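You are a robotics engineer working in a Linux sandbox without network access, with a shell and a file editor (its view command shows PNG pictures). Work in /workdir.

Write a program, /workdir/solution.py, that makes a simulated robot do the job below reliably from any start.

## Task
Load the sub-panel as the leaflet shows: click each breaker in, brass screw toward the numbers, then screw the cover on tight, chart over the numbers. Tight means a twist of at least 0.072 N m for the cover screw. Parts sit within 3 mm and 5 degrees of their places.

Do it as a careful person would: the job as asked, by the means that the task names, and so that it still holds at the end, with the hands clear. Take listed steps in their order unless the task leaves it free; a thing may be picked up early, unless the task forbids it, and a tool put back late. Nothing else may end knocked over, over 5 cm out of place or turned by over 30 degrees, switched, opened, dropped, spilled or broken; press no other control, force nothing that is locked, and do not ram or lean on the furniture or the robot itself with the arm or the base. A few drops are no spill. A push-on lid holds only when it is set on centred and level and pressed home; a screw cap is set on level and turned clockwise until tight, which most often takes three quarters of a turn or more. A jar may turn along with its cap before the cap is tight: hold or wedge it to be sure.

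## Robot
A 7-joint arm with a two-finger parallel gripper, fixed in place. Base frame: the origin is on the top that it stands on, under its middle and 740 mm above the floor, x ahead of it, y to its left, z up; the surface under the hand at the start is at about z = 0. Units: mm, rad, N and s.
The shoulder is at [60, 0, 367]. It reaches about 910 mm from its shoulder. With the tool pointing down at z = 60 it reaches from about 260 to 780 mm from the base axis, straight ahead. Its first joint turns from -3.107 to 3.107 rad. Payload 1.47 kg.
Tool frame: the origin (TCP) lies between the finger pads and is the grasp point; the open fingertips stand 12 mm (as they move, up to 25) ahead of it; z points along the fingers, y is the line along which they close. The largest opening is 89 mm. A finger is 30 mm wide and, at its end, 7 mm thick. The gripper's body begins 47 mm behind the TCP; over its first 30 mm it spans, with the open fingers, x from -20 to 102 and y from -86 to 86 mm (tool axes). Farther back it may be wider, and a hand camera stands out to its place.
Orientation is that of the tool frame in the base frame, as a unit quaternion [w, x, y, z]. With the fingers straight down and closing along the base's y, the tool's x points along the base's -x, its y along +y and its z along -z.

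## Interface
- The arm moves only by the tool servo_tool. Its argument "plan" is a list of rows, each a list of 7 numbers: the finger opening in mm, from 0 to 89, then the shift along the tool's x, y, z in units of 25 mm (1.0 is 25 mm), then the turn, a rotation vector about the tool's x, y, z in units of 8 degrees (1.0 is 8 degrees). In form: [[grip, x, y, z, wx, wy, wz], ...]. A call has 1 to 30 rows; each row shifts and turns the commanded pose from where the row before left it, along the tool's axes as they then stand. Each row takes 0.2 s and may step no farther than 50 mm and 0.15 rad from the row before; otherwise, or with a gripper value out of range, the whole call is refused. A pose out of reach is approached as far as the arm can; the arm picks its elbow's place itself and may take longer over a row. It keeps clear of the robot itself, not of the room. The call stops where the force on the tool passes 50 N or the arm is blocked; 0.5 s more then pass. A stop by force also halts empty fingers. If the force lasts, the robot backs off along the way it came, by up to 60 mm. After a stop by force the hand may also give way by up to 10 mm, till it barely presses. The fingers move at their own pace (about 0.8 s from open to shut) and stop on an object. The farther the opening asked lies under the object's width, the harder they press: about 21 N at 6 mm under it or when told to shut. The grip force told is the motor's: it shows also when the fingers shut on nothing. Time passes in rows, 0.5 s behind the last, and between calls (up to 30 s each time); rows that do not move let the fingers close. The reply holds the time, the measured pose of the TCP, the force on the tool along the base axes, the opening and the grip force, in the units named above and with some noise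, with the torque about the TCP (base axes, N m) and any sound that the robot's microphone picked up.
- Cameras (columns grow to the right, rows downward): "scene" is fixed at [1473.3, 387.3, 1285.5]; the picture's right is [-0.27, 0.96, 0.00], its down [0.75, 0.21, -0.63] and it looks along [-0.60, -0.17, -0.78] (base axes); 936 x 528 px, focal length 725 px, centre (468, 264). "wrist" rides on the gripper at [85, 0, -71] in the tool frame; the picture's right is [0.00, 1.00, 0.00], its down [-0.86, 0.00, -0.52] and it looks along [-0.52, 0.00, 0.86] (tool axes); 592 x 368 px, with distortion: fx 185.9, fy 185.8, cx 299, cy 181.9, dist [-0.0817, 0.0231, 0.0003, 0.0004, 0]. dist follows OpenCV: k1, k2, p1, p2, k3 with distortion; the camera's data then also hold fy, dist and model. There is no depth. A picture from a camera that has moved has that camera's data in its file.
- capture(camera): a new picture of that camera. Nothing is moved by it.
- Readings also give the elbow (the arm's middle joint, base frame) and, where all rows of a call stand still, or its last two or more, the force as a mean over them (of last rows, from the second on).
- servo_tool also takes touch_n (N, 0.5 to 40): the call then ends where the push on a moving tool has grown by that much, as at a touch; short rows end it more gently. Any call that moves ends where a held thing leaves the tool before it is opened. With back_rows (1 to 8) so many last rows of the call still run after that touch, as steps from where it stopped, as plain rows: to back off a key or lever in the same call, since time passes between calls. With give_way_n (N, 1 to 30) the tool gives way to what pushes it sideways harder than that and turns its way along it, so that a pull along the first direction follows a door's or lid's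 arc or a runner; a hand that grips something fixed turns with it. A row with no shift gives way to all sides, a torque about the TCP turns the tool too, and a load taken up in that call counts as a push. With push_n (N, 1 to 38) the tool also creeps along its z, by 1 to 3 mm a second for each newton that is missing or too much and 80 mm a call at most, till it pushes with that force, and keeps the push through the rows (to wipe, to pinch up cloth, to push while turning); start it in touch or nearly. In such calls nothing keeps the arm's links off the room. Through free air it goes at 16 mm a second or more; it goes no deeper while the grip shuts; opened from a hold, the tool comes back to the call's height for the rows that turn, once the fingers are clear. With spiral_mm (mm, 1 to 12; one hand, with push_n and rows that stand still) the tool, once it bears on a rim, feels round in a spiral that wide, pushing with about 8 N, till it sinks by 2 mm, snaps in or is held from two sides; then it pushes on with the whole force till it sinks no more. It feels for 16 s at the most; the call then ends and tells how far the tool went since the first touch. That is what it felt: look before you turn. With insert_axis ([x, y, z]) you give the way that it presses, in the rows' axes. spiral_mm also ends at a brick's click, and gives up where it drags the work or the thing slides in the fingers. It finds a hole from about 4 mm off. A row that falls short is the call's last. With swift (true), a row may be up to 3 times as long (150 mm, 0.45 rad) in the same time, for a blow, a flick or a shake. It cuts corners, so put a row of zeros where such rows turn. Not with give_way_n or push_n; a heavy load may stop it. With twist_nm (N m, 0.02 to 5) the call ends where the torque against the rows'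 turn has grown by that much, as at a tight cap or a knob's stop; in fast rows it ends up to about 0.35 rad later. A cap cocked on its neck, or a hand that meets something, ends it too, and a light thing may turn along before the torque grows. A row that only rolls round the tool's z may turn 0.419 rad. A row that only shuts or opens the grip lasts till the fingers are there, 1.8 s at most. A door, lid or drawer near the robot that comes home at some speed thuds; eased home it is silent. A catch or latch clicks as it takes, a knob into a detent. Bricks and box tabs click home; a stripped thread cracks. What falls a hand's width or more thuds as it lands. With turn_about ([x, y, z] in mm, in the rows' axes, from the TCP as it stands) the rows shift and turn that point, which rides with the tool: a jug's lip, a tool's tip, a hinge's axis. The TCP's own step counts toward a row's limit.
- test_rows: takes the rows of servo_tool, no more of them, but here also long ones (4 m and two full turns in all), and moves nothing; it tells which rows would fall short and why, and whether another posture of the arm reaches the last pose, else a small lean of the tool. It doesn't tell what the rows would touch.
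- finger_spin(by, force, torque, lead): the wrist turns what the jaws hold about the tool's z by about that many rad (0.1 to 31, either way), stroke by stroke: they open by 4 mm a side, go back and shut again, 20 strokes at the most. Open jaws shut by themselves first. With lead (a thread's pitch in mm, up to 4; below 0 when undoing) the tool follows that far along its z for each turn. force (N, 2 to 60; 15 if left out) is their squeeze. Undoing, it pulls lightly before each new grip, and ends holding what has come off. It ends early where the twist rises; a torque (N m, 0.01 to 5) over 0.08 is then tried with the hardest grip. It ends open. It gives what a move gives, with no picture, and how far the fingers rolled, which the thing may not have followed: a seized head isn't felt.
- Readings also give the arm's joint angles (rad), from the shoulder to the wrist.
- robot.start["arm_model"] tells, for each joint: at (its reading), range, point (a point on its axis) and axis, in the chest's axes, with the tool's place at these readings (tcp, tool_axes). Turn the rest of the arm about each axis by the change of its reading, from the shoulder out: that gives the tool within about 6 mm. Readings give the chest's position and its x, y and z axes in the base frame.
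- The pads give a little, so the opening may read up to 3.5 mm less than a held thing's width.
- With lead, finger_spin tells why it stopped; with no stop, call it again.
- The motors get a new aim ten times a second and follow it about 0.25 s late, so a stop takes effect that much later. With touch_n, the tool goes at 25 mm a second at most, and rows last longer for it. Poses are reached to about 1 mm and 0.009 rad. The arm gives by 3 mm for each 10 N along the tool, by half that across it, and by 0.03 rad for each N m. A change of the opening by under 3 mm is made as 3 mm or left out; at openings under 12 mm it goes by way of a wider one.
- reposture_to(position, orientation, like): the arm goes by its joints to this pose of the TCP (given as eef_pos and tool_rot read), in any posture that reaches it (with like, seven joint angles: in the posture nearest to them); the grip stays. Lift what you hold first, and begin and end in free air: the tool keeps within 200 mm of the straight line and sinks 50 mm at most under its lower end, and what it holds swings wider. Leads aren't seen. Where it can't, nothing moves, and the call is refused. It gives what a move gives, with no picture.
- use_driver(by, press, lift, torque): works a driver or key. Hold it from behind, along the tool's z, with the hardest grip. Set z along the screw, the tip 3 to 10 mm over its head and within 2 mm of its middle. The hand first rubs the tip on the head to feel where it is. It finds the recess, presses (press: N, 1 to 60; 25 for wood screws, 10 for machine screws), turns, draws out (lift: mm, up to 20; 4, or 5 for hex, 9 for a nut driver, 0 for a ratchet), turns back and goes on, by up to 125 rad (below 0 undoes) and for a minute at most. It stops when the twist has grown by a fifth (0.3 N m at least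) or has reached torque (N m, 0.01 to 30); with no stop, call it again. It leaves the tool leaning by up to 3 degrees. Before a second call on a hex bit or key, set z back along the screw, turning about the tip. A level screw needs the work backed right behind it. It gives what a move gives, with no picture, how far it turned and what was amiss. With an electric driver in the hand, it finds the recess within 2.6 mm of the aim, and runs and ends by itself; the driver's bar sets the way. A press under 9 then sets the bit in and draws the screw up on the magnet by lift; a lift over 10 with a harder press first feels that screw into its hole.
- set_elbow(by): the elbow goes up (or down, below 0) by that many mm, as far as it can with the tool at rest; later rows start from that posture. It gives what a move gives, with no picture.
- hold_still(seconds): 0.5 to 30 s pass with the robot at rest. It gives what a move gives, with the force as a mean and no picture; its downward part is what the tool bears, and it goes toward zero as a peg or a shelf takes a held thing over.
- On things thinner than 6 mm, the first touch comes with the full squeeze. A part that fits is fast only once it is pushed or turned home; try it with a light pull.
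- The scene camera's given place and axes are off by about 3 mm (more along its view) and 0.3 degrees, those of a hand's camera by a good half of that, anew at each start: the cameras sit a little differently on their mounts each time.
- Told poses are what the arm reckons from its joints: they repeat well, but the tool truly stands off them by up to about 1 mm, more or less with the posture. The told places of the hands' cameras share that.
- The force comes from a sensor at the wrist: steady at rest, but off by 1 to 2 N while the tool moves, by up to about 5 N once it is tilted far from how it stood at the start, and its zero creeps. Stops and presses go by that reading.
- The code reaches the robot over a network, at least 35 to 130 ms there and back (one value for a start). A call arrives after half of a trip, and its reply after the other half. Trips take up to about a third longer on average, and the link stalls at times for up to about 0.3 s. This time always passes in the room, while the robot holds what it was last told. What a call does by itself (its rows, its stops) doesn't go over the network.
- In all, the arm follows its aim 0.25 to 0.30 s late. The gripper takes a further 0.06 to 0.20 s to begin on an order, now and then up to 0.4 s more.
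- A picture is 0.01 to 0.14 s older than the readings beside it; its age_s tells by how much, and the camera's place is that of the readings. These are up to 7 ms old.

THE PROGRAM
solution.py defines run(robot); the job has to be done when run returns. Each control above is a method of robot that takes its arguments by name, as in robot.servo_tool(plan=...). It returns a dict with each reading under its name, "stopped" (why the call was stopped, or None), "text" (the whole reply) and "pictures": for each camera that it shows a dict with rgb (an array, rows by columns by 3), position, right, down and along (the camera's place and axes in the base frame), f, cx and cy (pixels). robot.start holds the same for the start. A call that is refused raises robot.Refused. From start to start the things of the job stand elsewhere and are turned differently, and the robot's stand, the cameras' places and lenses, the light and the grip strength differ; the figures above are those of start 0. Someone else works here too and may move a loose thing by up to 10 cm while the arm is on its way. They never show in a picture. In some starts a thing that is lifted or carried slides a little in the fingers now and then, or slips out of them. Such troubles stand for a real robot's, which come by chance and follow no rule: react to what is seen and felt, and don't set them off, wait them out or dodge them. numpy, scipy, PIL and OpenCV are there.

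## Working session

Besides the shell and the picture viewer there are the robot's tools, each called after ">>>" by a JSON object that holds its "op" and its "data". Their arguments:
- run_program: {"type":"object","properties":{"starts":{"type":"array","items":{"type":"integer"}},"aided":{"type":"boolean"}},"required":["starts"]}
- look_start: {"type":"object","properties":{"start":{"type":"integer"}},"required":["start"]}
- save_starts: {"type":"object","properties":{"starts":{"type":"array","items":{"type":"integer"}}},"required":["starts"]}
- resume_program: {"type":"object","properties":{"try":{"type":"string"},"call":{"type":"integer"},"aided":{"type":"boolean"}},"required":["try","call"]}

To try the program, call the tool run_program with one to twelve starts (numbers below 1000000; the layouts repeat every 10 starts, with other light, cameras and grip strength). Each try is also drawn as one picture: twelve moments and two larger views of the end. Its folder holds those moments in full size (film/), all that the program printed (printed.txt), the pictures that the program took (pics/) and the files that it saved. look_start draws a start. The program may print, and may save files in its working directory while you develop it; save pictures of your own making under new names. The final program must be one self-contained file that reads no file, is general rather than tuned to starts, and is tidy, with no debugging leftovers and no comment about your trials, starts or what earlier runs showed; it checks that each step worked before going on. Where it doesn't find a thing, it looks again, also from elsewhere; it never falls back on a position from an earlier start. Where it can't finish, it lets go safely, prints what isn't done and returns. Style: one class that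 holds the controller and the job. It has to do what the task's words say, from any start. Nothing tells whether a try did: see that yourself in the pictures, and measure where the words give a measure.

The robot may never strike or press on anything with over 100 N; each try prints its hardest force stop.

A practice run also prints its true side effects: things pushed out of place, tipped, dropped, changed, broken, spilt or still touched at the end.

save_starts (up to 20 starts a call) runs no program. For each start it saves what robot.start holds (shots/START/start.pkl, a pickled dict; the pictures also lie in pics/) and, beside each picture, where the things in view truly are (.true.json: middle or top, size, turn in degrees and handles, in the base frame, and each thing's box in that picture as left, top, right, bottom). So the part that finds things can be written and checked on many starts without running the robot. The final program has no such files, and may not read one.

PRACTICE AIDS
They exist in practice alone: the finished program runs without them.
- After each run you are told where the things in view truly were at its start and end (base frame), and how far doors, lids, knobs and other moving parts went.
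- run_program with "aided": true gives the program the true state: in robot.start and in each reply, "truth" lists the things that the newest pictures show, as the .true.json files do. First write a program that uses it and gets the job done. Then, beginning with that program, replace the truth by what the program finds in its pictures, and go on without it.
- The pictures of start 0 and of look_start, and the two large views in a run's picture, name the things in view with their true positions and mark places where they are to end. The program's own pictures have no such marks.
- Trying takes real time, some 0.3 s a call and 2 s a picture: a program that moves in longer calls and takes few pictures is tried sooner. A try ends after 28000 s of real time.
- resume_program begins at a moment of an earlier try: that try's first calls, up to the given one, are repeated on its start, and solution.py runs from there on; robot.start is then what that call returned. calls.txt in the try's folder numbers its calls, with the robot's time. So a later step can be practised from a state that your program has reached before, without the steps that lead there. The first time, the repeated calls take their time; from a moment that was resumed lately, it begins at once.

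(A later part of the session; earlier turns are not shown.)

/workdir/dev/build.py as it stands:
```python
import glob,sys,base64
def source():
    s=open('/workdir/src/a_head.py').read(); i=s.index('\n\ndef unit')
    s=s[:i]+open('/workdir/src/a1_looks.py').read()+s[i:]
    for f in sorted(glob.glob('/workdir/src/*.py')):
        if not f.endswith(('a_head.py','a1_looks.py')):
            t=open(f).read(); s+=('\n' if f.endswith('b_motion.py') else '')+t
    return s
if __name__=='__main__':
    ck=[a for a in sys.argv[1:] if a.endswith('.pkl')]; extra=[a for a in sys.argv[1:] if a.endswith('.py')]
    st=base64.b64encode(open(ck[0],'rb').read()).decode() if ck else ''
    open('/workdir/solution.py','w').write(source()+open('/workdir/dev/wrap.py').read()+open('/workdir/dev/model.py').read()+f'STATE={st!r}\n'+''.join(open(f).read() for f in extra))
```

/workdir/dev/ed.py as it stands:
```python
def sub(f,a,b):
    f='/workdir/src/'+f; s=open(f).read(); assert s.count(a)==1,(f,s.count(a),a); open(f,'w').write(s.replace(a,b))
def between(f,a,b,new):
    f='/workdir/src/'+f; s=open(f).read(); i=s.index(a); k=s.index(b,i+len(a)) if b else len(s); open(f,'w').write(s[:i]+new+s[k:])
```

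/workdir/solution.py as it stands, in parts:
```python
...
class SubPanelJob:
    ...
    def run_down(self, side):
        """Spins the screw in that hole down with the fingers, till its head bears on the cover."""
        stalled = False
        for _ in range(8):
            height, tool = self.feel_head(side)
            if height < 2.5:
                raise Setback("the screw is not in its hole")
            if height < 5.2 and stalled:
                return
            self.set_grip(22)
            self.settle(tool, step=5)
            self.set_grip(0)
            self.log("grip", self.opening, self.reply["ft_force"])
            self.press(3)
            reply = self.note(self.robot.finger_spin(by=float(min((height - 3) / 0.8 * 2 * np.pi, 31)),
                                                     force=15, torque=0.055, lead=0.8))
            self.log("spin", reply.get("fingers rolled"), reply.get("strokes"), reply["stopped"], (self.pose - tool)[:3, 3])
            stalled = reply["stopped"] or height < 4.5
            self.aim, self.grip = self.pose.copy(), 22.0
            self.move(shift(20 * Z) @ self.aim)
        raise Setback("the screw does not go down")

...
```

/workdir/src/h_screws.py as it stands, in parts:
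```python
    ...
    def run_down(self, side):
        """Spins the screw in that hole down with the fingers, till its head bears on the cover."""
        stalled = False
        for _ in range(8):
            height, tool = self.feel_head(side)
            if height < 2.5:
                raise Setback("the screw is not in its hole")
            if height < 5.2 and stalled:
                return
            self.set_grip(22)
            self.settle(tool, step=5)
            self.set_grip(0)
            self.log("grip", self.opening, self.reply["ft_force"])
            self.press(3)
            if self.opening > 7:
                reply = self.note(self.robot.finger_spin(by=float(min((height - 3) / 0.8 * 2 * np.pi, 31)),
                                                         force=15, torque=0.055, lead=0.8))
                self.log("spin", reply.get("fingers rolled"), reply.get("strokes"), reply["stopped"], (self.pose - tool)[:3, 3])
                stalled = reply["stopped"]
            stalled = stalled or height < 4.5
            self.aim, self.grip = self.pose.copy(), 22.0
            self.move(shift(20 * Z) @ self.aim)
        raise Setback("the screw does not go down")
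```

```bash
cd /workdir/dev; cat > /tmp/e2.py <<'EOF'
import sys; sys.path.insert(0,'/workdir/dev')
from ed import *
sub('h_screws.py','''            if self.opening > 7:
''','''            stalled = self.opening < 7
            if not stalled:
''')
sub('h_screws.py','''                stalled = reply["stopped"]
            stalled = stalled or height < 4.5
''','''                stalled = reply["stopped"] or height < 4.5
''')
EOF
python3 /tmp/e2.py; sed -n '/def run_down/,$p' ../src/h_screws.py; python3 build.py
```

```text
    def run_down(self, side):
        """Spins the screw in that hole down with the fingers, till its head bears on the cover."""
        stalled = False
        for _ in range(8):
            height, tool = self.feel_head(side)
            if height < 2.5:
                raise Setback("the screw is not in its hole")
            if height < 5.2 and stalled:
                return
            self.set_grip(22)
            self.settle(tool, step=5)
            self.set_grip(0)
            self.log("grip", self.opening, self.reply["ft_force"])
            self.press(3)
            stalled = self.opening < 7
            if not stalled:
                reply = self.note(self.robot.finger_spin(by=float(min((height - 3) / 0.8 * 2 * np.pi, 31)),
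                                                         force=15, torque=0.055, lead=0.8))
                self.log("spin", reply.get("fingers rolled"), reply.get("strokes"), reply["stopped"], (self.pose - tool)[:3, 3])
                stalled = reply["stopped"] or height < 4.5
            self.aim, self.grip = self.pose.copy(), 22.0
            self.move(shift(20 * Z) @ self.aim)
        raise Setback("the screw does not go down")
```

>>> {"op": "run_program", "data": {"starts": [140,141,142,143,144,145,146,147,148,149]}}

```text
start 140: the program ran to its end; ended at 2099 s after 1225 calls; force stops 0; side effects: none; picture: runs/059_start140/film.png
truly, at the start (base frame, mm): grey sub-panel middle [605.0, 89.0, 33.0], turned 45.0 degrees; sub-panel cover middle [741.0, 437.0, 29.0], turned 119.0 degrees; twenty amp breaker middle [294.0, -316.0, 12.0], turned -46.0 degrees; ground fault breaker middle [362.0, -12.0, 12.0], turned 56.0 degrees; ground fault breaker middle [339.0, 141.0, 12.0], turned 40.0 degrees; fifteen amp breaker middle [460.0, 206.0, 12.0], turned 157.0 degrees; twenty amp breaker middle [530.0, -163.0, 12.0], turned 58.0 degrees; fifteen amp breaker middle [357.0, -209.0, 12.0], turned -41.0 degrees; ground fault breaker middle [185.0, -74.0, 37.0], turned -30.0 degrees; fifteen amp breaker middle [268.0, 62.0, 12.0], turned 53.0 degrees; twenty amp breaker middle [463.0, -264.0, 12.0], turned 166.0 degrees; fifteen amp breaker middle [343.0, -111.0, 37.0], turned 43.0 degrees; cover screw middle [436.0, -345.0, 4.0], turned -75.0 degrees; cover screw middle [408.0, 82.0, 4.0], turned 0.0 degrees; cross screwdriver middle [727.0, -30.0, 15.0], turned 51.0 degrees
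truly, at the end (base frame, mm): grey sub-panel middle [605.0, 89.0, 33.0], turned 45.0 degrees; sub-panel cover middle [605.0, 89.0, 79.0], turned 45.0 degrees; twenty amp breaker middle [668.0, 151.0, 53.0], turned 45.0 degrees; ground fault breaker middle [560.0, 44.0, 53.0], turned 45.0 degrees; ground fault breaker middle [632.0, 116.0, 53.0], turned 45.0 degrees; fifteen amp breaker middle [614.0, 98.0, 53.0], turned 45.0 degrees; twenty amp breaker middle [596.0, 80.0, 53.0], turned 45.0 degrees; fifteen amp breaker middle [650.0, 134.0, 53.0], turned 45.0 degrees; ground fault breaker middle [542.0, 26.0, 53.0], turned 45.0 degrees; fifteen amp breaker middle [686.0, 169.0, 53.0], turned 45.0 degrees; twenty amp breaker middle [524.0, 8.0, 53.0], turned 45.0 degrees; fifteen amp breaker middle [578.0, 62.0, 53.0], turned 45.0 degrees; cover screw middle [670.0, 24.0, 63.0], turned -154.0 degrees
The sub-panel is loaded and its cover is screwed on tight.
filled 10 calls 1225

start 141: the program ran to its end; ended at 2008 s after 1180 calls; force stops 0; side effects: none; picture: runs/059_start141/film.png
truly, at the start (base frame, mm): grey sub-panel middle [576.0, 122.0, 33.0], turned 45.0 degrees; sub-panel cover middle [741.0, 464.0, 29.0], turned 154.0 degrees; twenty amp breaker middle [301.0, -309.0, 12.0], turned 114.0 degrees; ground fault breaker middle [335.0, 136.0, 12.0], turned -14.0 degrees; ground fault breaker middle [459.0, -141.0, 12.0], turned -6.0 degrees; fifteen amp breaker middle [295.0, 29.0, 12.0], turned -134.0 degrees; twenty amp breaker middle [294.0, -142.0, 12.0], turned -121.0 degrees; fifteen amp breaker middle [501.0, -211.0, 12.0], turned -21.0 degrees; ground fault breaker middle [379.0, -45.0, 12.0], turned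 98.0 degrees; fifteen amp breaker middle [407.0, 221.0, 12.0], turned -42.0 degrees; twenty amp breaker middle [434.0, -279.0, 12.0], turned 157.0 degrees; fifteen amp breaker middle [207.0, -191.0, 12.0], turned -160.0 degrees; cover screw middle [260.0, -248.0, 4.0], turned -46.0 degrees; cover screw middle [227.0, 121.0, 4.0], turned 38.0 degrees; cross screwdriver middle [661.0, -36.0, 15.0], turned 42.0 degrees
truly, at the end (base frame, mm): grey sub-panel middle [576.0, 122.0, 33.0], turned 45.0 degrees; sub-panel cover middle [576.0, 123.0, 79.0], turned 45.0 degrees; twenty amp breaker middle [495.0, 42.0, 53.0], turned 45.0 degrees; ground fault breaker middle [603.0, 149.0, 53.0], turned 45.0 degrees; ground fault breaker middle [531.0, 77.0, 53.0], turned 45.0 degrees; fifteen amp breaker middle [549.0, 95.0, 53.0], turned 45.0 degrees; twenty amp breaker middle [567.0, 113.0, 53.0], turned 45.0 degrees; fifteen amp breaker middle [621.0, 167.0, 53.0], turned 45.0 degrees; ground fault breaker middle [513.0, 60.0, 53.0], turned 44.0 degrees; fifteen amp breaker middle [657.0, 203.0, 53.0], turned 45.0 degrees; twenty amp breaker middle [639.0, 185.0, 53.0], turned 45.0 degrees; fifteen amp breaker middle [585.0, 131.0, 53.0], turned 45.0 degrees; cover screw middle [641.0, 57.0, 63.0], turned -157.0 degrees
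The sub-panel is loaded and its cover is screwed on tight.
filled 10 calls 1179

start 142: the program ran to its end; ended at 1785 s after 963 calls; force stops 0; side effects: none; picture: runs/059_start142/film.png
truly, at the start (base frame, mm): grey sub-panel middle [534.0, -184.0, 33.0], turned 95.0 degrees; sub-panel cover middle [895.0, -140.0, 26.0], turned -66.0 degrees; twenty amp breaker middle [4.0, -406.0, 12.0], turned 94.0 degrees; ground fault breaker middle [131.0, -453.0, 12.0], turned -86.0 degrees; ground fault breaker middle [331.0, -164.0, 12.0], turned -37.0 degrees; fifteen amp breaker middle [201.0, -140.0, 37.0], turned 0.0 degrees; twenty amp breaker middle [196.0, -43.0, 12.0], turned 3.0 degrees; fifteen amp breaker middle [217.0, -337.0, 12.0], turned 175.0 degrees; ground fault breaker middle [211.0, -234.0, 12.0], turned 178.0 degrees; fifteen amp breaker middle [331.0, -282.0, 12.0], turned 125.0 degrees; twenty amp breaker middle [108.0, -328.0, 37.0], turned 91.0 degrees; fifteen amp breaker middle [295.0, -401.0, 12.0], turned 2.0 degrees; cover screw middle [76.0, -205.0, 4.0], turned -54.0 degrees; cover screw middle [29.0, -321.0, 4.0], turned 131.0 degrees; cross screwdriver middle [473.0, -404.0, 15.0], turned 7.0 degrees
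truly, at the end (base frame, mm): grey sub-panel middle [535.0, -184.0, 33.0], turned 95.0 degrees; sub-panel cover middle [535.0, -184.0, 79.0], turned 95.0 degrees; twenty amp breaker middle [536.0, -197.0, 53.0], turned 95.0 degrees; ground fault breaker middle [540.0, -247.0, 53.0], turned 95.0 degrees; ground fault breaker middle [531.0, -146.0, 53.0], turned 95.0 degrees; fifteen amp breaker middle [538.0, -222.0, 53.0], turned 95.0 degrees; twenty amp breaker middle [527.0, -95.0, 53.0], turned 95.0 degrees; fifteen amp breaker middle [529.0, -121.0, 53.0], turned 95.0 degrees; ground fault breaker middle [542.0, -273.0, 53.0], turned 95.0 degrees; fifteen amp breaker middle [524.0, -70.0, 53.0], turned 95.0 degrees; twenty amp breaker middle [545.0, -298.0, 53.0], turned 95.0 degrees; fifteen amp breaker middle [533.0, -171.0, 53.0], turned 95.0 degrees; cover screw middle [626.0, -176.0, 63.0], turned 44.0 degrees; cross screwdriver middle [472.0, -405.0, 15.0], turned 7.0 degrees
The sub-panel is loaded and its cover is screwed on tight.
filled 10 calls 962

start 143: the program ran to its end; ended at 1824 s after 1029 calls; force stops 0; side effects: none; picture: runs/059_start143/film.png
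truly, at the start (base frame, mm): grey sub-panel middle [605.0, 18.0, 33.0], turned 45.0 degrees; sub-panel cover middle [812.0, 270.0, 29.0], turned -58.0 degrees; twenty amp breaker middle [510.0, -275.0, 12.0], turned -71.0 degrees; ground fault breaker middle [326.0, -431.0, 12.0], turned -120.0 degrees; ground fault breaker middle [354.0, -70.0, 12.0], turned -60.0 degrees; fifteen amp breaker middle [216.0, -258.0, 37.0], turned 130.0 degrees; twenty amp breaker middle [440.0, 138.0, 12.0], turned 77.0 degrees; fifteen amp breaker middle [289.0, -316.0, 12.0], turned -51.0 degrees; ground fault breaker middle [444.0, -151.0, 12.0], turned -24.0 degrees; fifteen amp breaker middle [339.0, 62.0, 12.0], turned 105.0 degrees; twenty amp breaker middle [450.0, -382.0, 12.0], turned -84.0 degrees; fifteen amp breaker middle [326.0, -214.0, 12.0], turned -38.0 degrees; cover screw middle [360.0, -275.0, 4.0], turned 46.0 degrees; cover screw middle [397.0, 5.0, 4.0], turned -72.0 degrees
truly, at the end (base frame, mm): grey sub-panel middle [605.0, 18.0, 33.0], turned 45.0 degrees; sub-panel cover middle [605.0, 17.0, 79.0], turned 45.0 degrees; twenty amp breaker middle [524.0, -63.0, 53.0], turned 45.0 degrees; ground fault breaker middle [542.0, -45.0, 53.0], turned 45.0 degrees; ground fault breaker middle [560.0, -27.0, 53.0], turned 45.0 degrees; fifteen amp breaker middle [578.0, -9.0, 53.0], turned 45.0 degrees; twenty amp breaker middle [668.0, 81.0, 53.0], turned 45.0 degrees; fifteen amp breaker middle [650.0, 63.0, 53.0], turned 45.0 degrees; ground fault breaker middle [632.0, 45.0, 53.0], turned 45.0 degrees; fifteen amp breaker middle [614.0, 27.0, 53.0], turned 45.0 degrees; twenty amp breaker middle [596.0, 9.0, 53.0], turned 45.0 degrees; fifteen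 amp breaker middle [686.0, 99.0, 53.0], turned 45.0 degrees; cover screw middle [670.0, -47.0, 63.0], turned -155.0 degrees
The sub-panel is loaded and its cover is screwed on tight.
filled 10 calls 1029

start 144: the program ran to its end; ended at 2265 s after 1380 calls; force stops 0; side effects: none; picture: runs/059_start144/film.png
truly, at the start (base frame, mm): grey sub-panel middle [573.0, 119.0, 33.0], turned 44.0 degrees; sub-panel cover middle [756.0, 476.0, 29.0], turned 44.0 degrees; twenty amp breaker middle [357.0, -172.0, 12.0], turned -21.0 degrees; ground fault breaker middle [260.0, 35.0, 12.0], turned -55.0 degrees; ground fault breaker middle [213.0, -181.0, 12.0], turned 135.0 degrees; fifteen amp breaker middle [545.0, -181.0, 12.0], turned 171.0 degrees; twenty amp breaker middle [465.0, -92.0, 12.0], turned -134.0 degrees; fifteen amp breaker middle [437.0, -143.0, 37.0], turned 43.0 degrees; ground fault breaker middle [472.0, 278.0, 12.0], turned 179.0 degrees; fifteen amp breaker middle [380.0, -20.0, 12.0], turned -93.0 degrees; twenty amp breaker middle [256.0, -293.0, 12.0], turned 67.0 degrees; fifteen amp breaker middle [295.0, -83.0, 12.0], turned -115.0 degrees; cover screw middle [323.0, 156.0, 4.0], turned -24.0 degrees; cross screwdriver middle [699.0, 13.0, 15.0], turned 55.0 degrees
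truly, at the end (base frame, mm): grey sub-panel middle [574.0, 119.0, 33.0], turned 44.0 degrees; sub-panel cover middle [574.0, 119.0, 79.0], turned 44.0 degrees; twenty amp breaker middle [638.0, 180.0, 53.0], turned 44.0 degrees; ground fault breaker middle [528.0, 75.0, 53.0], turned 44.0 degrees; ground fault breaker middle [509.0, 58.0, 53.0], turned 44.0 degrees; fifteen amp breaker middle [583.0, 128.0, 53.0], turned 44.0 degrees; twenty amp breaker middle [565.0, 110.0, 53.0], turned 44.0 degrees; fifteen amp breaker middle [546.0, 93.0, 53.0], turned 44.0 degrees; ground fault breaker middle [601.0, 145.0, 53.0], turned 44.0 degrees; fifteen amp breaker middle [656.0, 198.0, 53.0], turned 44.0 degrees; twenty amp breaker middle [491.0, 40.0, 53.0], turned 44.0 degrees; fifteen amp breaker middle [620.0, 163.0, 53.0], turned 44.0 degrees
The sub-panel is loaded and its cover is screwed on tight.
filled 10 calls 1378

start 145: the program ran to its end; ended at 2091 s after 1134 calls; force stops 0; side effects: none; picture: runs/059_start145/film.png
truly, at the start (base frame, mm): grey sub-panel middle [605.0, 18.0, 33.0], turned 45.0 degrees; sub-panel cover middle [749.0, 326.0, 29.0], turned -46.0 degrees; twenty amp breaker middle [352.0, -429.0, 12.0], turned -29.0 degrees; ground fault breaker middle [348.0, -80.0, 12.0], turned 35.0 degrees; ground fault breaker middle [523.0, -220.0, 12.0], turned -58.0 degrees; fifteen amp breaker middle [365.0, 57.0, 12.0], turned -159.0 degrees; twenty amp breaker middle [473.0, -348.0, 12.0], turned -48.0 degrees; fifteen amp breaker middle [281.0, -356.0, 12.0], turned 49.0 degrees; ground fault breaker middle [564.0, 250.0, 12.0], turned 46.0 degrees; fifteen amp breaker middle [489.0, 187.0, 12.0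], turned 54.0 degrees; twenty amp breaker middle [429.0, -272.0, 12.0], turned 132.0 degrees; fifteen amp breaker middle [349.0, -241.0, 12.0], turned 121.0 degrees; cover screw middle [413.0, 87.0, 4.0], turned -174.0 degrees; cross screwdriver middle [682.0, -121.0, 15.0], turned 38.0 degrees
truly, at the end (base frame, mm): grey sub-panel middle [605.0, 18.0, 33.0], turned 45.0 degrees; sub-panel cover middle [605.0, 19.0, 79.0], turned 45.0 degrees; twenty amp breaker middle [524.0, -63.0, 53.0], turned 45.0 degrees; ground fault breaker middle [542.0, -45.0, 53.0], turned 45.0 degrees; ground fault breaker middle [632.0, 45.0, 53.0], turned 45.0 degrees; fifteen amp breaker middle [686.0, 99.0, 53.0], turned 45.0 degrees; twenty amp breaker middle [596.0, 9.0, 53.0], turned 45.0 degrees; fifteen amp breaker middle [578.0, -9.0, 53.0], turned 45.0 degrees; ground fault breaker middle [560.0, -27.0, 53.0], turned 45.0 degrees; fifteen amp breaker middle [614.0, 27.0, 53.0], turned 45.0 degrees; twenty amp breaker middle [668.0, 81.0, 53.0], turned 45.0 degrees; fifteen amp breaker middle [650.0, 63.0, 53.0], turned 45.0 degrees; cover screw middle [670.0, -47.0, 63.0], turned 72.0 degrees; cross screwdriver middle [682.0, -119.0, 15.0], turned 38.0 degrees
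The sub-panel is loaded and its cover is screwed on tight.
filled 10 calls 1134

start 146: the program ran to its end; ended at 1733 s after 968 calls; force stops 0; side effects: none; picture: runs/059_start146/film.png
truly, at the start (base frame, mm): grey sub-panel middle [603.0, 31.0, 33.0], turned 43.0 degrees; sub-panel cover middle [792.0, 365.0, 29.0], turned 153.0 degrees; twenty amp breaker middle [512.0, -278.0, 12.0], turned 16.0 degrees; ground fault breaker middle [246.0, -252.0, 12.0], turned 144.0 degrees; ground fault breaker middle [477.0, -163.0, 37.0], turned 119.0 degrees; fifteen amp breaker middle [338.0, 26.0, 12.0], turned 94.0 degrees; twenty amp breaker middle [349.0, -464.0, 12.0], turned 53.0 degrees; fifteen amp breaker middle [417.0, -108.0, 12.0], turned 35.0 degrees; ground fault breaker middle [503.0, 195.0, 12.0], turned -75.0 degrees; fifteen amp breaker middle [217.0, -49.0, 12.0], turned -95.0 degrees; twenty amp breaker middle [444.0, -358.0, 12.0], turned -11.0 degrees; fifteen amp breaker middle [390.0, -231.0, 12.0], turned 121.0 degrees; cover screw middle [325.0, -375.0, 4.0], turned 61.0 degrees; cover screw middle [314.0, -174.0, 4.0], turned 130.0 degrees; leaflet middle [320.0, 269.0, 133.0], turned 41.0 degrees
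truly, at the end (base frame, mm): grey sub-panel middle [604.0, 31.0, 33.0], turned 43.0 degrees; sub-panel cover middle [604.0, 32.0, 79.0], turned 43.0 degrees; twenty amp breaker middle [669.0, 92.0, 53.0], turned 43.0 degrees; ground fault breaker middle [557.0, -12.0, 53.0], turned 43.0 degrees; ground fault breaker middle [538.0, -29.0, 53.0], turned 43.0 degrees; fifteen amp breaker middle [613.0, 40.0, 53.0], turned 43.0 degrees; twenty amp breaker middle [594.0, 23.0, 53.0], turned 43.0 degrees; fifteen amp breaker middle [650.0, 75.0, 53.0], turned 43.0 degrees; ground fault breaker middle [631.0, 57.0, 53.0], turned 43.0 degrees; fifteen amp breaker middle [687.0, 109.0, 53.0], turned 43.0 degrees; twenty amp breaker middle [520.0, -47.0, 53.0], turned 43.0 degrees; fifteen amp breaker middle [576.0, 5.0, 53.0], turned 43.0 degrees; cover screw middle [666.0, -36.0, 63.0], turned 177.0 degrees
The sub-panel is loaded and its cover is screwed on tight.
filled 10 calls 967

start 147: the program ran to its end; ended at 2067 s after 1101 calls; force stops 0; side effects: none; picture: runs/059_start147/film.png
truly, at the start (base frame, mm): grey sub-panel middle [600.0, 30.0, 33.0], turned 42.0 degrees; sub-panel cover middle [833.0, 232.0, 29.0], turned 131.0 degrees; twenty amp breaker middle [439.0, -351.0, 12.0], turned 99.0 degrees; ground fault breaker middle [294.0, -276.0, 37.0], turned 50.0 degrees; ground fault breaker middle [547.0, -203.0, 37.0], turned 52.0 degrees; fifteen amp breaker middle [442.0, -145.0, 12.0], turned 36.0 degrees; twenty amp breaker middle [279.0, 20.0, 12.0], turned 52.0 degrees; fifteen amp breaker middle [472.0, -249.0, 37.0], turned 43.0 degrees; ground fault breaker middle [531.0, 241.0, 12.0], turned -11.0 degrees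; fifteen amp breaker middle [263.0, -323.0, 12.0], turned 52.0 degrees; twenty amp breaker middle [538.0, -301.0, 12.0], turned 13.0 degrees; fifteen amp breaker middle [346.0, -197.0, 12.0], turned -85.0 degrees; cover screw middle [333.0, -363.0, 4.0], turned -164.0 degrees
truly, at the end (base frame, mm): grey sub-panel middle [601.0, 30.0, 33.0], turned 42.0 degrees; sub-panel cover middle [600.0, 30.0, 79.0], turned 42.0 degrees; twenty amp breaker middle [516.0, -47.0, 53.0], turned 42.0 degrees; ground fault breaker middle [629.0, 56.0, 53.0], turned 42.0 degrees; ground fault breaker middle [535.0, -30.0, 53.0], turned 42.0 degrees; fifteen amp breaker middle [685.0, 107.0, 53.0], turned 42.0 degrees; twenty amp breaker middle [667.0, 90.0, 53.0], turned 42.0 degrees; fifteen amp breaker middle [573.0, 4.0, 53.0], turned 42.0 degrees; ground fault breaker middle [554.0, -13.0, 53.0], turned 42.0 degrees; fifteen amp breaker middle [610.0, 38.0, 53.0], turned 42.0 degrees; twenty amp breaker middle [591.0, 21.0, 53.0], turned 42.0 degrees; fifteen amp breaker middle [648.0, 73.0, 53.0], turned 42.0 degrees; cover screw middle [663.0, -38.0, 63.0], turned 114.0 degrees; cross screwdriver middle [673.0, -107.0, 15.0], turned 43.0 degrees
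The sub-panel is loaded and its cover is screwed on tight.
filled 10 calls 1100

start 148: the program ran to its end; ended at 1874 s after 1060 calls; force stops 0; side effects: none; picture: runs/059_start148/film.png
truly, at the start (base frame, mm): grey sub-panel middle [614.0, 119.0, 33.0], turned -44.0 degrees; sub-panel cover middle [817.0, 369.0, 28.0], turned -69.0 degrees; twenty amp breaker middle [360.0, -431.0, 12.0], turned 105.0 degrees; ground fault breaker middle [576.0, -258.0, 12.0], turned -72.0 degrees; ground fault breaker middle [343.0, -240.0, 12.0], turned -86.0 degrees; fifteen amp breaker middle [292.0, -51.0, 37.0], turned 24.0 degrees; twenty amp breaker middle [447.0, -358.0, 12.0], turned 43.0 degrees; fifteen amp breaker middle [511.0, -253.0, 12.0], turned 107.0 degrees; ground fault breaker middle [248.0, -330.0, 12.0], turned -123.0 degrees; fifteen amp breaker middle [425.0, -138.0, 12.0], turned 16.0 degrees; twenty amp breaker middle [568.0, -82.0, 12.0], turned -42.0 degrees; fifteen amp breaker middle [474.0, 6.0, 12.0], turned 76.0 degrees; cover screw middle [345.0, 104.0, 4.0], turned -150.0 degrees; cover screw middle [532.0, -163.0, 3.0], turned 178.0 degrees; cross screwdriver middle [700.0, -100.0, 15.0], turned 41.0 degrees; leaflet middle [291.0, 239.0, 133.0], turned 49.0 degrees
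truly, at the end (base frame, mm): grey sub-panel middle [615.0, 119.0, 33.0], turned -44.0 degrees; sub-panel cover middle [615.0, 118.0, 79.0], turned -44.0 degrees; twenty amp breaker middle [606.0, 127.0, 53.0], turned -44.0 degrees; ground fault breaker middle [642.0, 92.0, 53.0], turned -44.0 degrees; ground fault breaker middle [550.0, 180.0, 53.0], turned -44.0 degrees; fifteen amp breaker middle [587.0, 145.0, 53.0], turned -44.0 degrees; twenty amp breaker middle [532.0, 197.0, 53.0], turned -43.0 degrees; fifteen amp breaker middle [661.0, 75.0, 53.0], turned -44.0 degrees; ground fault breaker middle [569.0, 162.0, 53.0], turned -44.0 degrees; fifteen amp breaker middle [697.0, 39.0, 53.0], turned -44.0 degrees; twenty amp breaker middle [679.0, 57.0, 53.0], turned -44.0 degrees; fifteen amp breaker middle [624.0, 110.0, 53.0], turned -44.0 degrees; cover screw middle [678.0, 185.0, 63.0], turned 104.0 degrees
The sub-panel is loaded and its cover is screwed on tight.
filled 10 calls 1058

start 149: the program ran to its end; ended at 1843 s after 1031 calls; force stops 0; side effects: none; picture: runs/059_start149/film.png
truly, at the start (base frame, mm): grey sub-panel middle [534.0, 88.0, 33.0], turned 45.0 degrees; sub-panel cover middle [795.0, 377.0, 26.0], turned 123.0 degrees; twenty amp breaker middle [278.0, -340.0, 12.0], turned -122.0 degrees; ground fault breaker middle [128.0, -190.0, 12.0], turned -123.0 degrees; ground fault breaker middle [518.0, -191.0, 12.0], turned 81.0 degrees; fifteen amp breaker middle [305.0, -200.0, 12.0], turned -133.0 degrees; twenty amp breaker middle [298.0, -41.0, 12.0], turned -81.0 degrees; fifteen amp breaker middle [339.0, 128.0, 12.0], turned -48.0 degrees; ground fault breaker middle [195.0, 42.0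, 12.0], turned -98.0 degrees; fifteen amp breaker middle [452.0, 252.0, 12.0], turned 133.0 degrees; twenty amp breaker middle [431.0, -264.0, 12.0], turned 112.0 degrees; fifteen amp breaker middle [398.0, -104.0, 12.0], turned 147.0 degrees; cover screw middle [391.0, -201.0, 4.0], turned 32.0 degrees; cross screwdriver middle [659.0, -26.0, 15.0], turned 53.0 degrees
truly, at the end (base frame, mm): grey sub-panel middle [534.0, 89.0, 33.0], turned 45.0 degrees; sub-panel cover middle [534.0, 89.0, 79.0], turned 45.0 degrees; twenty amp breaker middle [454.0, 8.0, 53.0], turned 45.0 degrees; ground fault breaker middle [489.0, 44.0, 53.0], turned 45.0 degrees; ground fault breaker middle [471.0, 26.0, 53.0], turned 45.0 degrees; fifteen amp breaker middle [507.0, 62.0, 53.0], turned 45.0 degrees; twenty amp breaker middle [597.0, 151.0, 53.0], turned 45.0 degrees; fifteen amp breaker middle [543.0, 97.0, 53.0], turned 45.0 degrees; ground fault breaker middle [561.0, 115.0, 53.0], turned 45.0 degrees; fifteen amp breaker middle [579.0, 133.0, 53.0], turned 45.0 degrees; twenty amp breaker middle [525.0, 80.0, 53.0], turned 45.0 degrees; fifteen amp breaker middle [615.0, 169.0, 53.0], turned 45.0 degrees; cover screw middle [599.0, 23.0, 63.0], turned -137.0 degrees
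The sub-panel is loaded and its cover is screwed on tight.
filled 10 calls 1030
```

```bash
cd /workdir/runs; grep -h " spin " 059*/log.txt | sed 's/.* spin [^ ]* [^ ]* //; s/\[.*//' | sort | uniq -c | sort -rn; grep -h " grip " 059*/log.txt | awk '{print $4}' | sort | uniq -c; for d in 059*; do echo "$d: $(grep ' head ' $d/log.txt | awk '{printf "%s ", $4}')"; done; grep SETBACK 059*/log.txt | cut -c1-170; grep -c thud 059*/trace.txt
```

```text
     33 None 
     19 the twist at the wrist rose to the torque asked for 
      1 0.0
      5 8.6
     15 8.7
     10 8.8
     11 8.9
     11 9.0
059_start140: 8.7 8.9 8.7 6.3 4.1 4.1 8.9 6.3 3.7 
059_start141: -0.1 9.0 8.7 8.9 6.1 4.0 8.5 6.6 4.2 4.0 
059_start142: 8.9 -0.1 8.6 8.8 6.6 4.2 3.9 8.4 6.3 4.1 
059_start143: 8.8 8.7 8.9 6.1 3.9 8.8 6.7 4.1 4.1 
059_start144: 8.8 -0.1 0.2 8.8 9.0 5.9 4.0 4.0 8.9 7.0 4.5 4.1 
059_start145: 9.0 9.7 9.0 6.6 4.2 3.7 9.4 6.6 4.2 4.1 
059_start146: 8.8 8.4 8.5 5.9 3.8 4.1 8.9 6.6 4.3 4.2 
059_start147: head 8.9 -0.1 8.8 8.8 6.0 4.0 9.0 6.5 4.2 4.2 
059_start148: 8.6 8.7 8.9 6.6 3.8 8.7 6.2 3.7 3.8 
059_start149: 8.8 8.6 8.8 5.9 4.2 4.1 8.8 6.3 3.9 
059_start140/log.txt:133 t209 SETBACK the fingers met something
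059_start140/log.txt:169 t268 SETBACK the arm was stopped: the held thing left the tool; the commanded pose is now the measured one
059_start140/log.txt:225 t363 SETBACK the arm was stopped: the held thing left the tool; the commanded pose is now the measured one
059_start140/log.txt:227 t365 SETBACK the arm was stopped: stopped in row 1: the held thing left the tool; the commanded pose is now the measured one
059_start140/log.txt:495 t790 SETBACK the arm was stopped: stopped in row 8: the held thing left the tool; the commanded pose is now the measured one
059_start141/log.txt:342 t530 SETBACK the fingers shut on the wrong width
059_start141/log.txt:448 t693 SETBACK the arm was stopped: the held thing left the tool; the commanded pose is now the measured one
059_start143/log.txt:255 t406 SETBACK the fingers met something
059_start144/log.txt:361 t580 SETBACK the fingers met something
059_start144/log.txt:883 t1332 SETBACK no screw is in sight
059_start144/log.txt:1027 t1530 SETBACK no screw is in sight
059_start145/log.txt:100 t177 SETBACK the arm was stopped: stopped in row 14: the held thing left the tool; the commanded pose is now the measured one
059_start145/log.txt:500 t850 SETBACK a breaker is not where it was
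059_start147/log.txt:284 t497 SETBACK no yellow breaker is in sight
059_start147/log.txt:714 t1222 SETBACK the fingers shut on the wrong width
059_start140/trace.txt:0
059_start141/trace.txt:0
059_start142/trace.txt:0
059_start143/trace.txt:0
059_start144/trace.txt:0
059_start145/trace.txt:0
059_start146/trace.txt:0
059_start147/trace.txt:0
059_start148/trace.txt:0
059_start149/trace.txt:0
```

View /workdir/runs/059_start148/film.png

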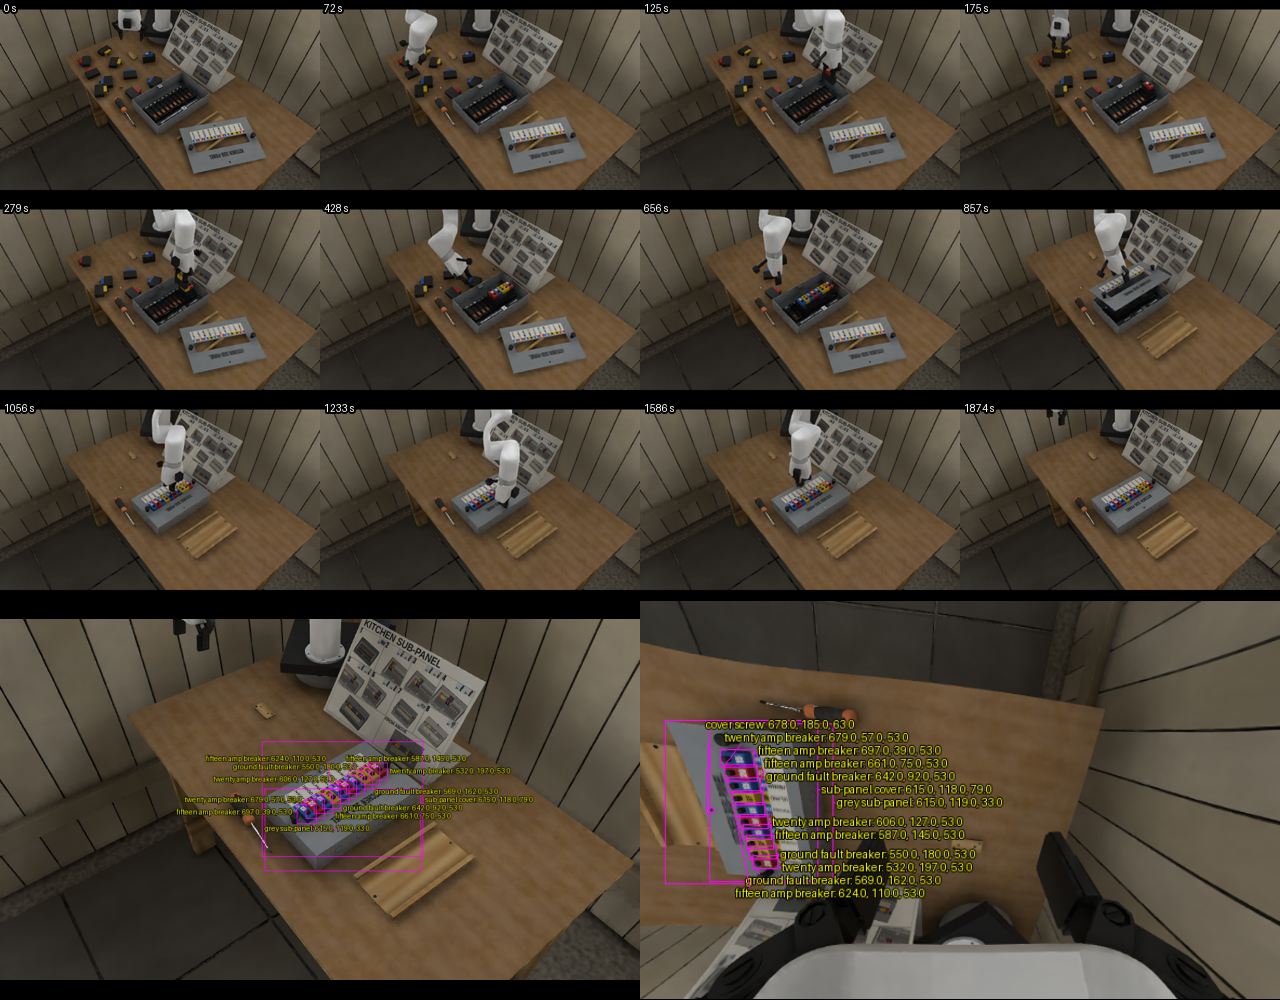

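```bash
cd /workdir/runs; awk '$1>=800 && $1<=1130' 059_start144/log.txt | cut -c1-260 | head -90; echo; awk '$1>=700 && $1<=745' 059_start147/log.txt | cut -c1-200
```

```text
803 t1222 screw 0.73 [286. 212.] 37.65
808 t1229 screw 0.74 [285.5 211.5] 37.65
812 t1237 screw 0.6 [252.  238.5] 155.29
815 t1240 screw 0.51 [167. 239.] 110.59
818 t1243 screw 0.51 [166.5 242. ] 150.59
826 t1256 screw 0.7 [  33.5 -106. ] -63.53
829 t1259 screw 0.73 [  23. -108.] 9.41
836 t1268 screw 0.71 [  22.5 -107.5] 7.06
860 t1296 specks [   0.89  -60.   -128.      0.87  -42.   -146.      0.84  -20.   -168.      0.83  282.    212.      0.81  -18.   -238.      0.8    -8.   -108.      0.8    24.   -108.      0.79  110.      4.  ]
863 t1303 screw 0.74 [285.5 211. ] 35.29
866 t1308 screw 0.74 [285.5 211. ] 35.29
871 t1316 screw 0.72 [ -22.5 -108. ] 169.41
875 t1322 screw 0.61 [   2.5 -108.5] -162.35
879 t1328 screw 0.73 [107.  22.] 96.47
883 t1332 screw 0.73 [106.5  24.5] 96.47
883 t1332 SETBACK no screw is in sight
903 t1354 again 0.78 [ 0.41 -1.21  0.  ]
903 t1354 again 0.75 [ 1.   -0.69 -0.45]
903 t1354 breakers 0 of 0
914 t1373 head -0.1 -1.83
940 t1404 specks [   0.85  -52.   -154.      0.85  268.    212.      0.85  242.    212.      0.84  128.    220.      0.84  220.    214.      0.84  180.    216.      0.83  150.    218.      0.83   20.   -110.  ]
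944 t1412 screw 0.74 [285.5 211. ] 37.65
948 t1420 screw 0.72 [285.5 210.5] 37.65
953 t1428 screw 0.6 [260. 233.] 160.0
957 t1432 screw 0.61 [103. 237.] 138.82
960 t1434 screw 0.57 [245. 239.] -141.18
963 t1437 screw 0.51 [170.  238.5] 49.41
966 t1439 screw 0.51 [131. 200.] -32.94
974 t1453 screw 0.71 [  27.5 -107.5] 7.06
999 t1484 specks [   0.88  -44.   -144.      0.86  -64.   -124.      0.84  -20.   -168.      0.82  -18.   -238.      0.81   26.   -108.      0.81  282.    212.      0.81   -4.   -108.      0.79  110.     -6.  ]
1004 t1493 screw 0.61 [   5. -109.] -47.06
1010 t1504 screw 0.75 [285.5 211. ] 37.65
1013 t1510 screw 0.75 [289.  211.5] 162.35
1020 t1521 screw 0.72 [ -19.  -107.5] 169.41
1027 t1530 screw 0.72 [107. -26.] -98.82
1027 t1530 SETBACK no screw is in sight
1047 t1551 again 0.73 [ 0.1  -1.21  0.  ]
1047 t1551 again 0.74 [ 0.86 -0.67 -0.02]
1047 t1551 breakers 0 of 0
1058 t1571 head 0.2 -1.53
1084 t1600 specks [   0.85  128.    220.      0.84  268.    212.      0.84  226.    214.      0.84  188.    216.      0.83  150.    218.      0.83  322.    160.      0.83  -52.   -156.      0.82   18.   -110.  ]
1090 t1611 screw 0.63 [145.  212.5] 167.06
1094 t1614 screw 0.73 [285. 211.] 37.65
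1099 t1621 screw 0.73 [285.  210.5] 37.65
1103 t1629 screw 0.6 [250.5 239. ] 155.29
1106 t1632 screw 0.51 [164.5 241. ] 120.0
1109 t1634 screw 0.51 [129.5 242.5] -162.35
1112 t1637 screw 0.86 [318. 160.] -25.88
1116 t1646 screw 0.88 [317.5 160.5] -28.24
1121 t1658 felt -0.2
1123 t1660 carry True 20.0 35 0.0 0.02 139.22
1129 t1667 insert [ 0.41  0.9  -0.16] [-0.38  0.89  0.04  1.83  1.56  1.36 -2.71] 8.7

703 t1205 screw 0.93 [419.5  61. ] -160.0
706 t1208 free screw 18.5 [ 0.16  0.31 -0.94] [419.5 121.    4.4]
712 t1219 felt -0.0
713 t1220 width 3.8
714 t1222 SETBACK the fingers shut on the wrong width
741 t1256 again 0.87 [0.47 0.07 0.  ]
741 t1256 again 0.94 [ 0.96  0.06 -0.01]
741 t1256 breakers 0 of 0
```

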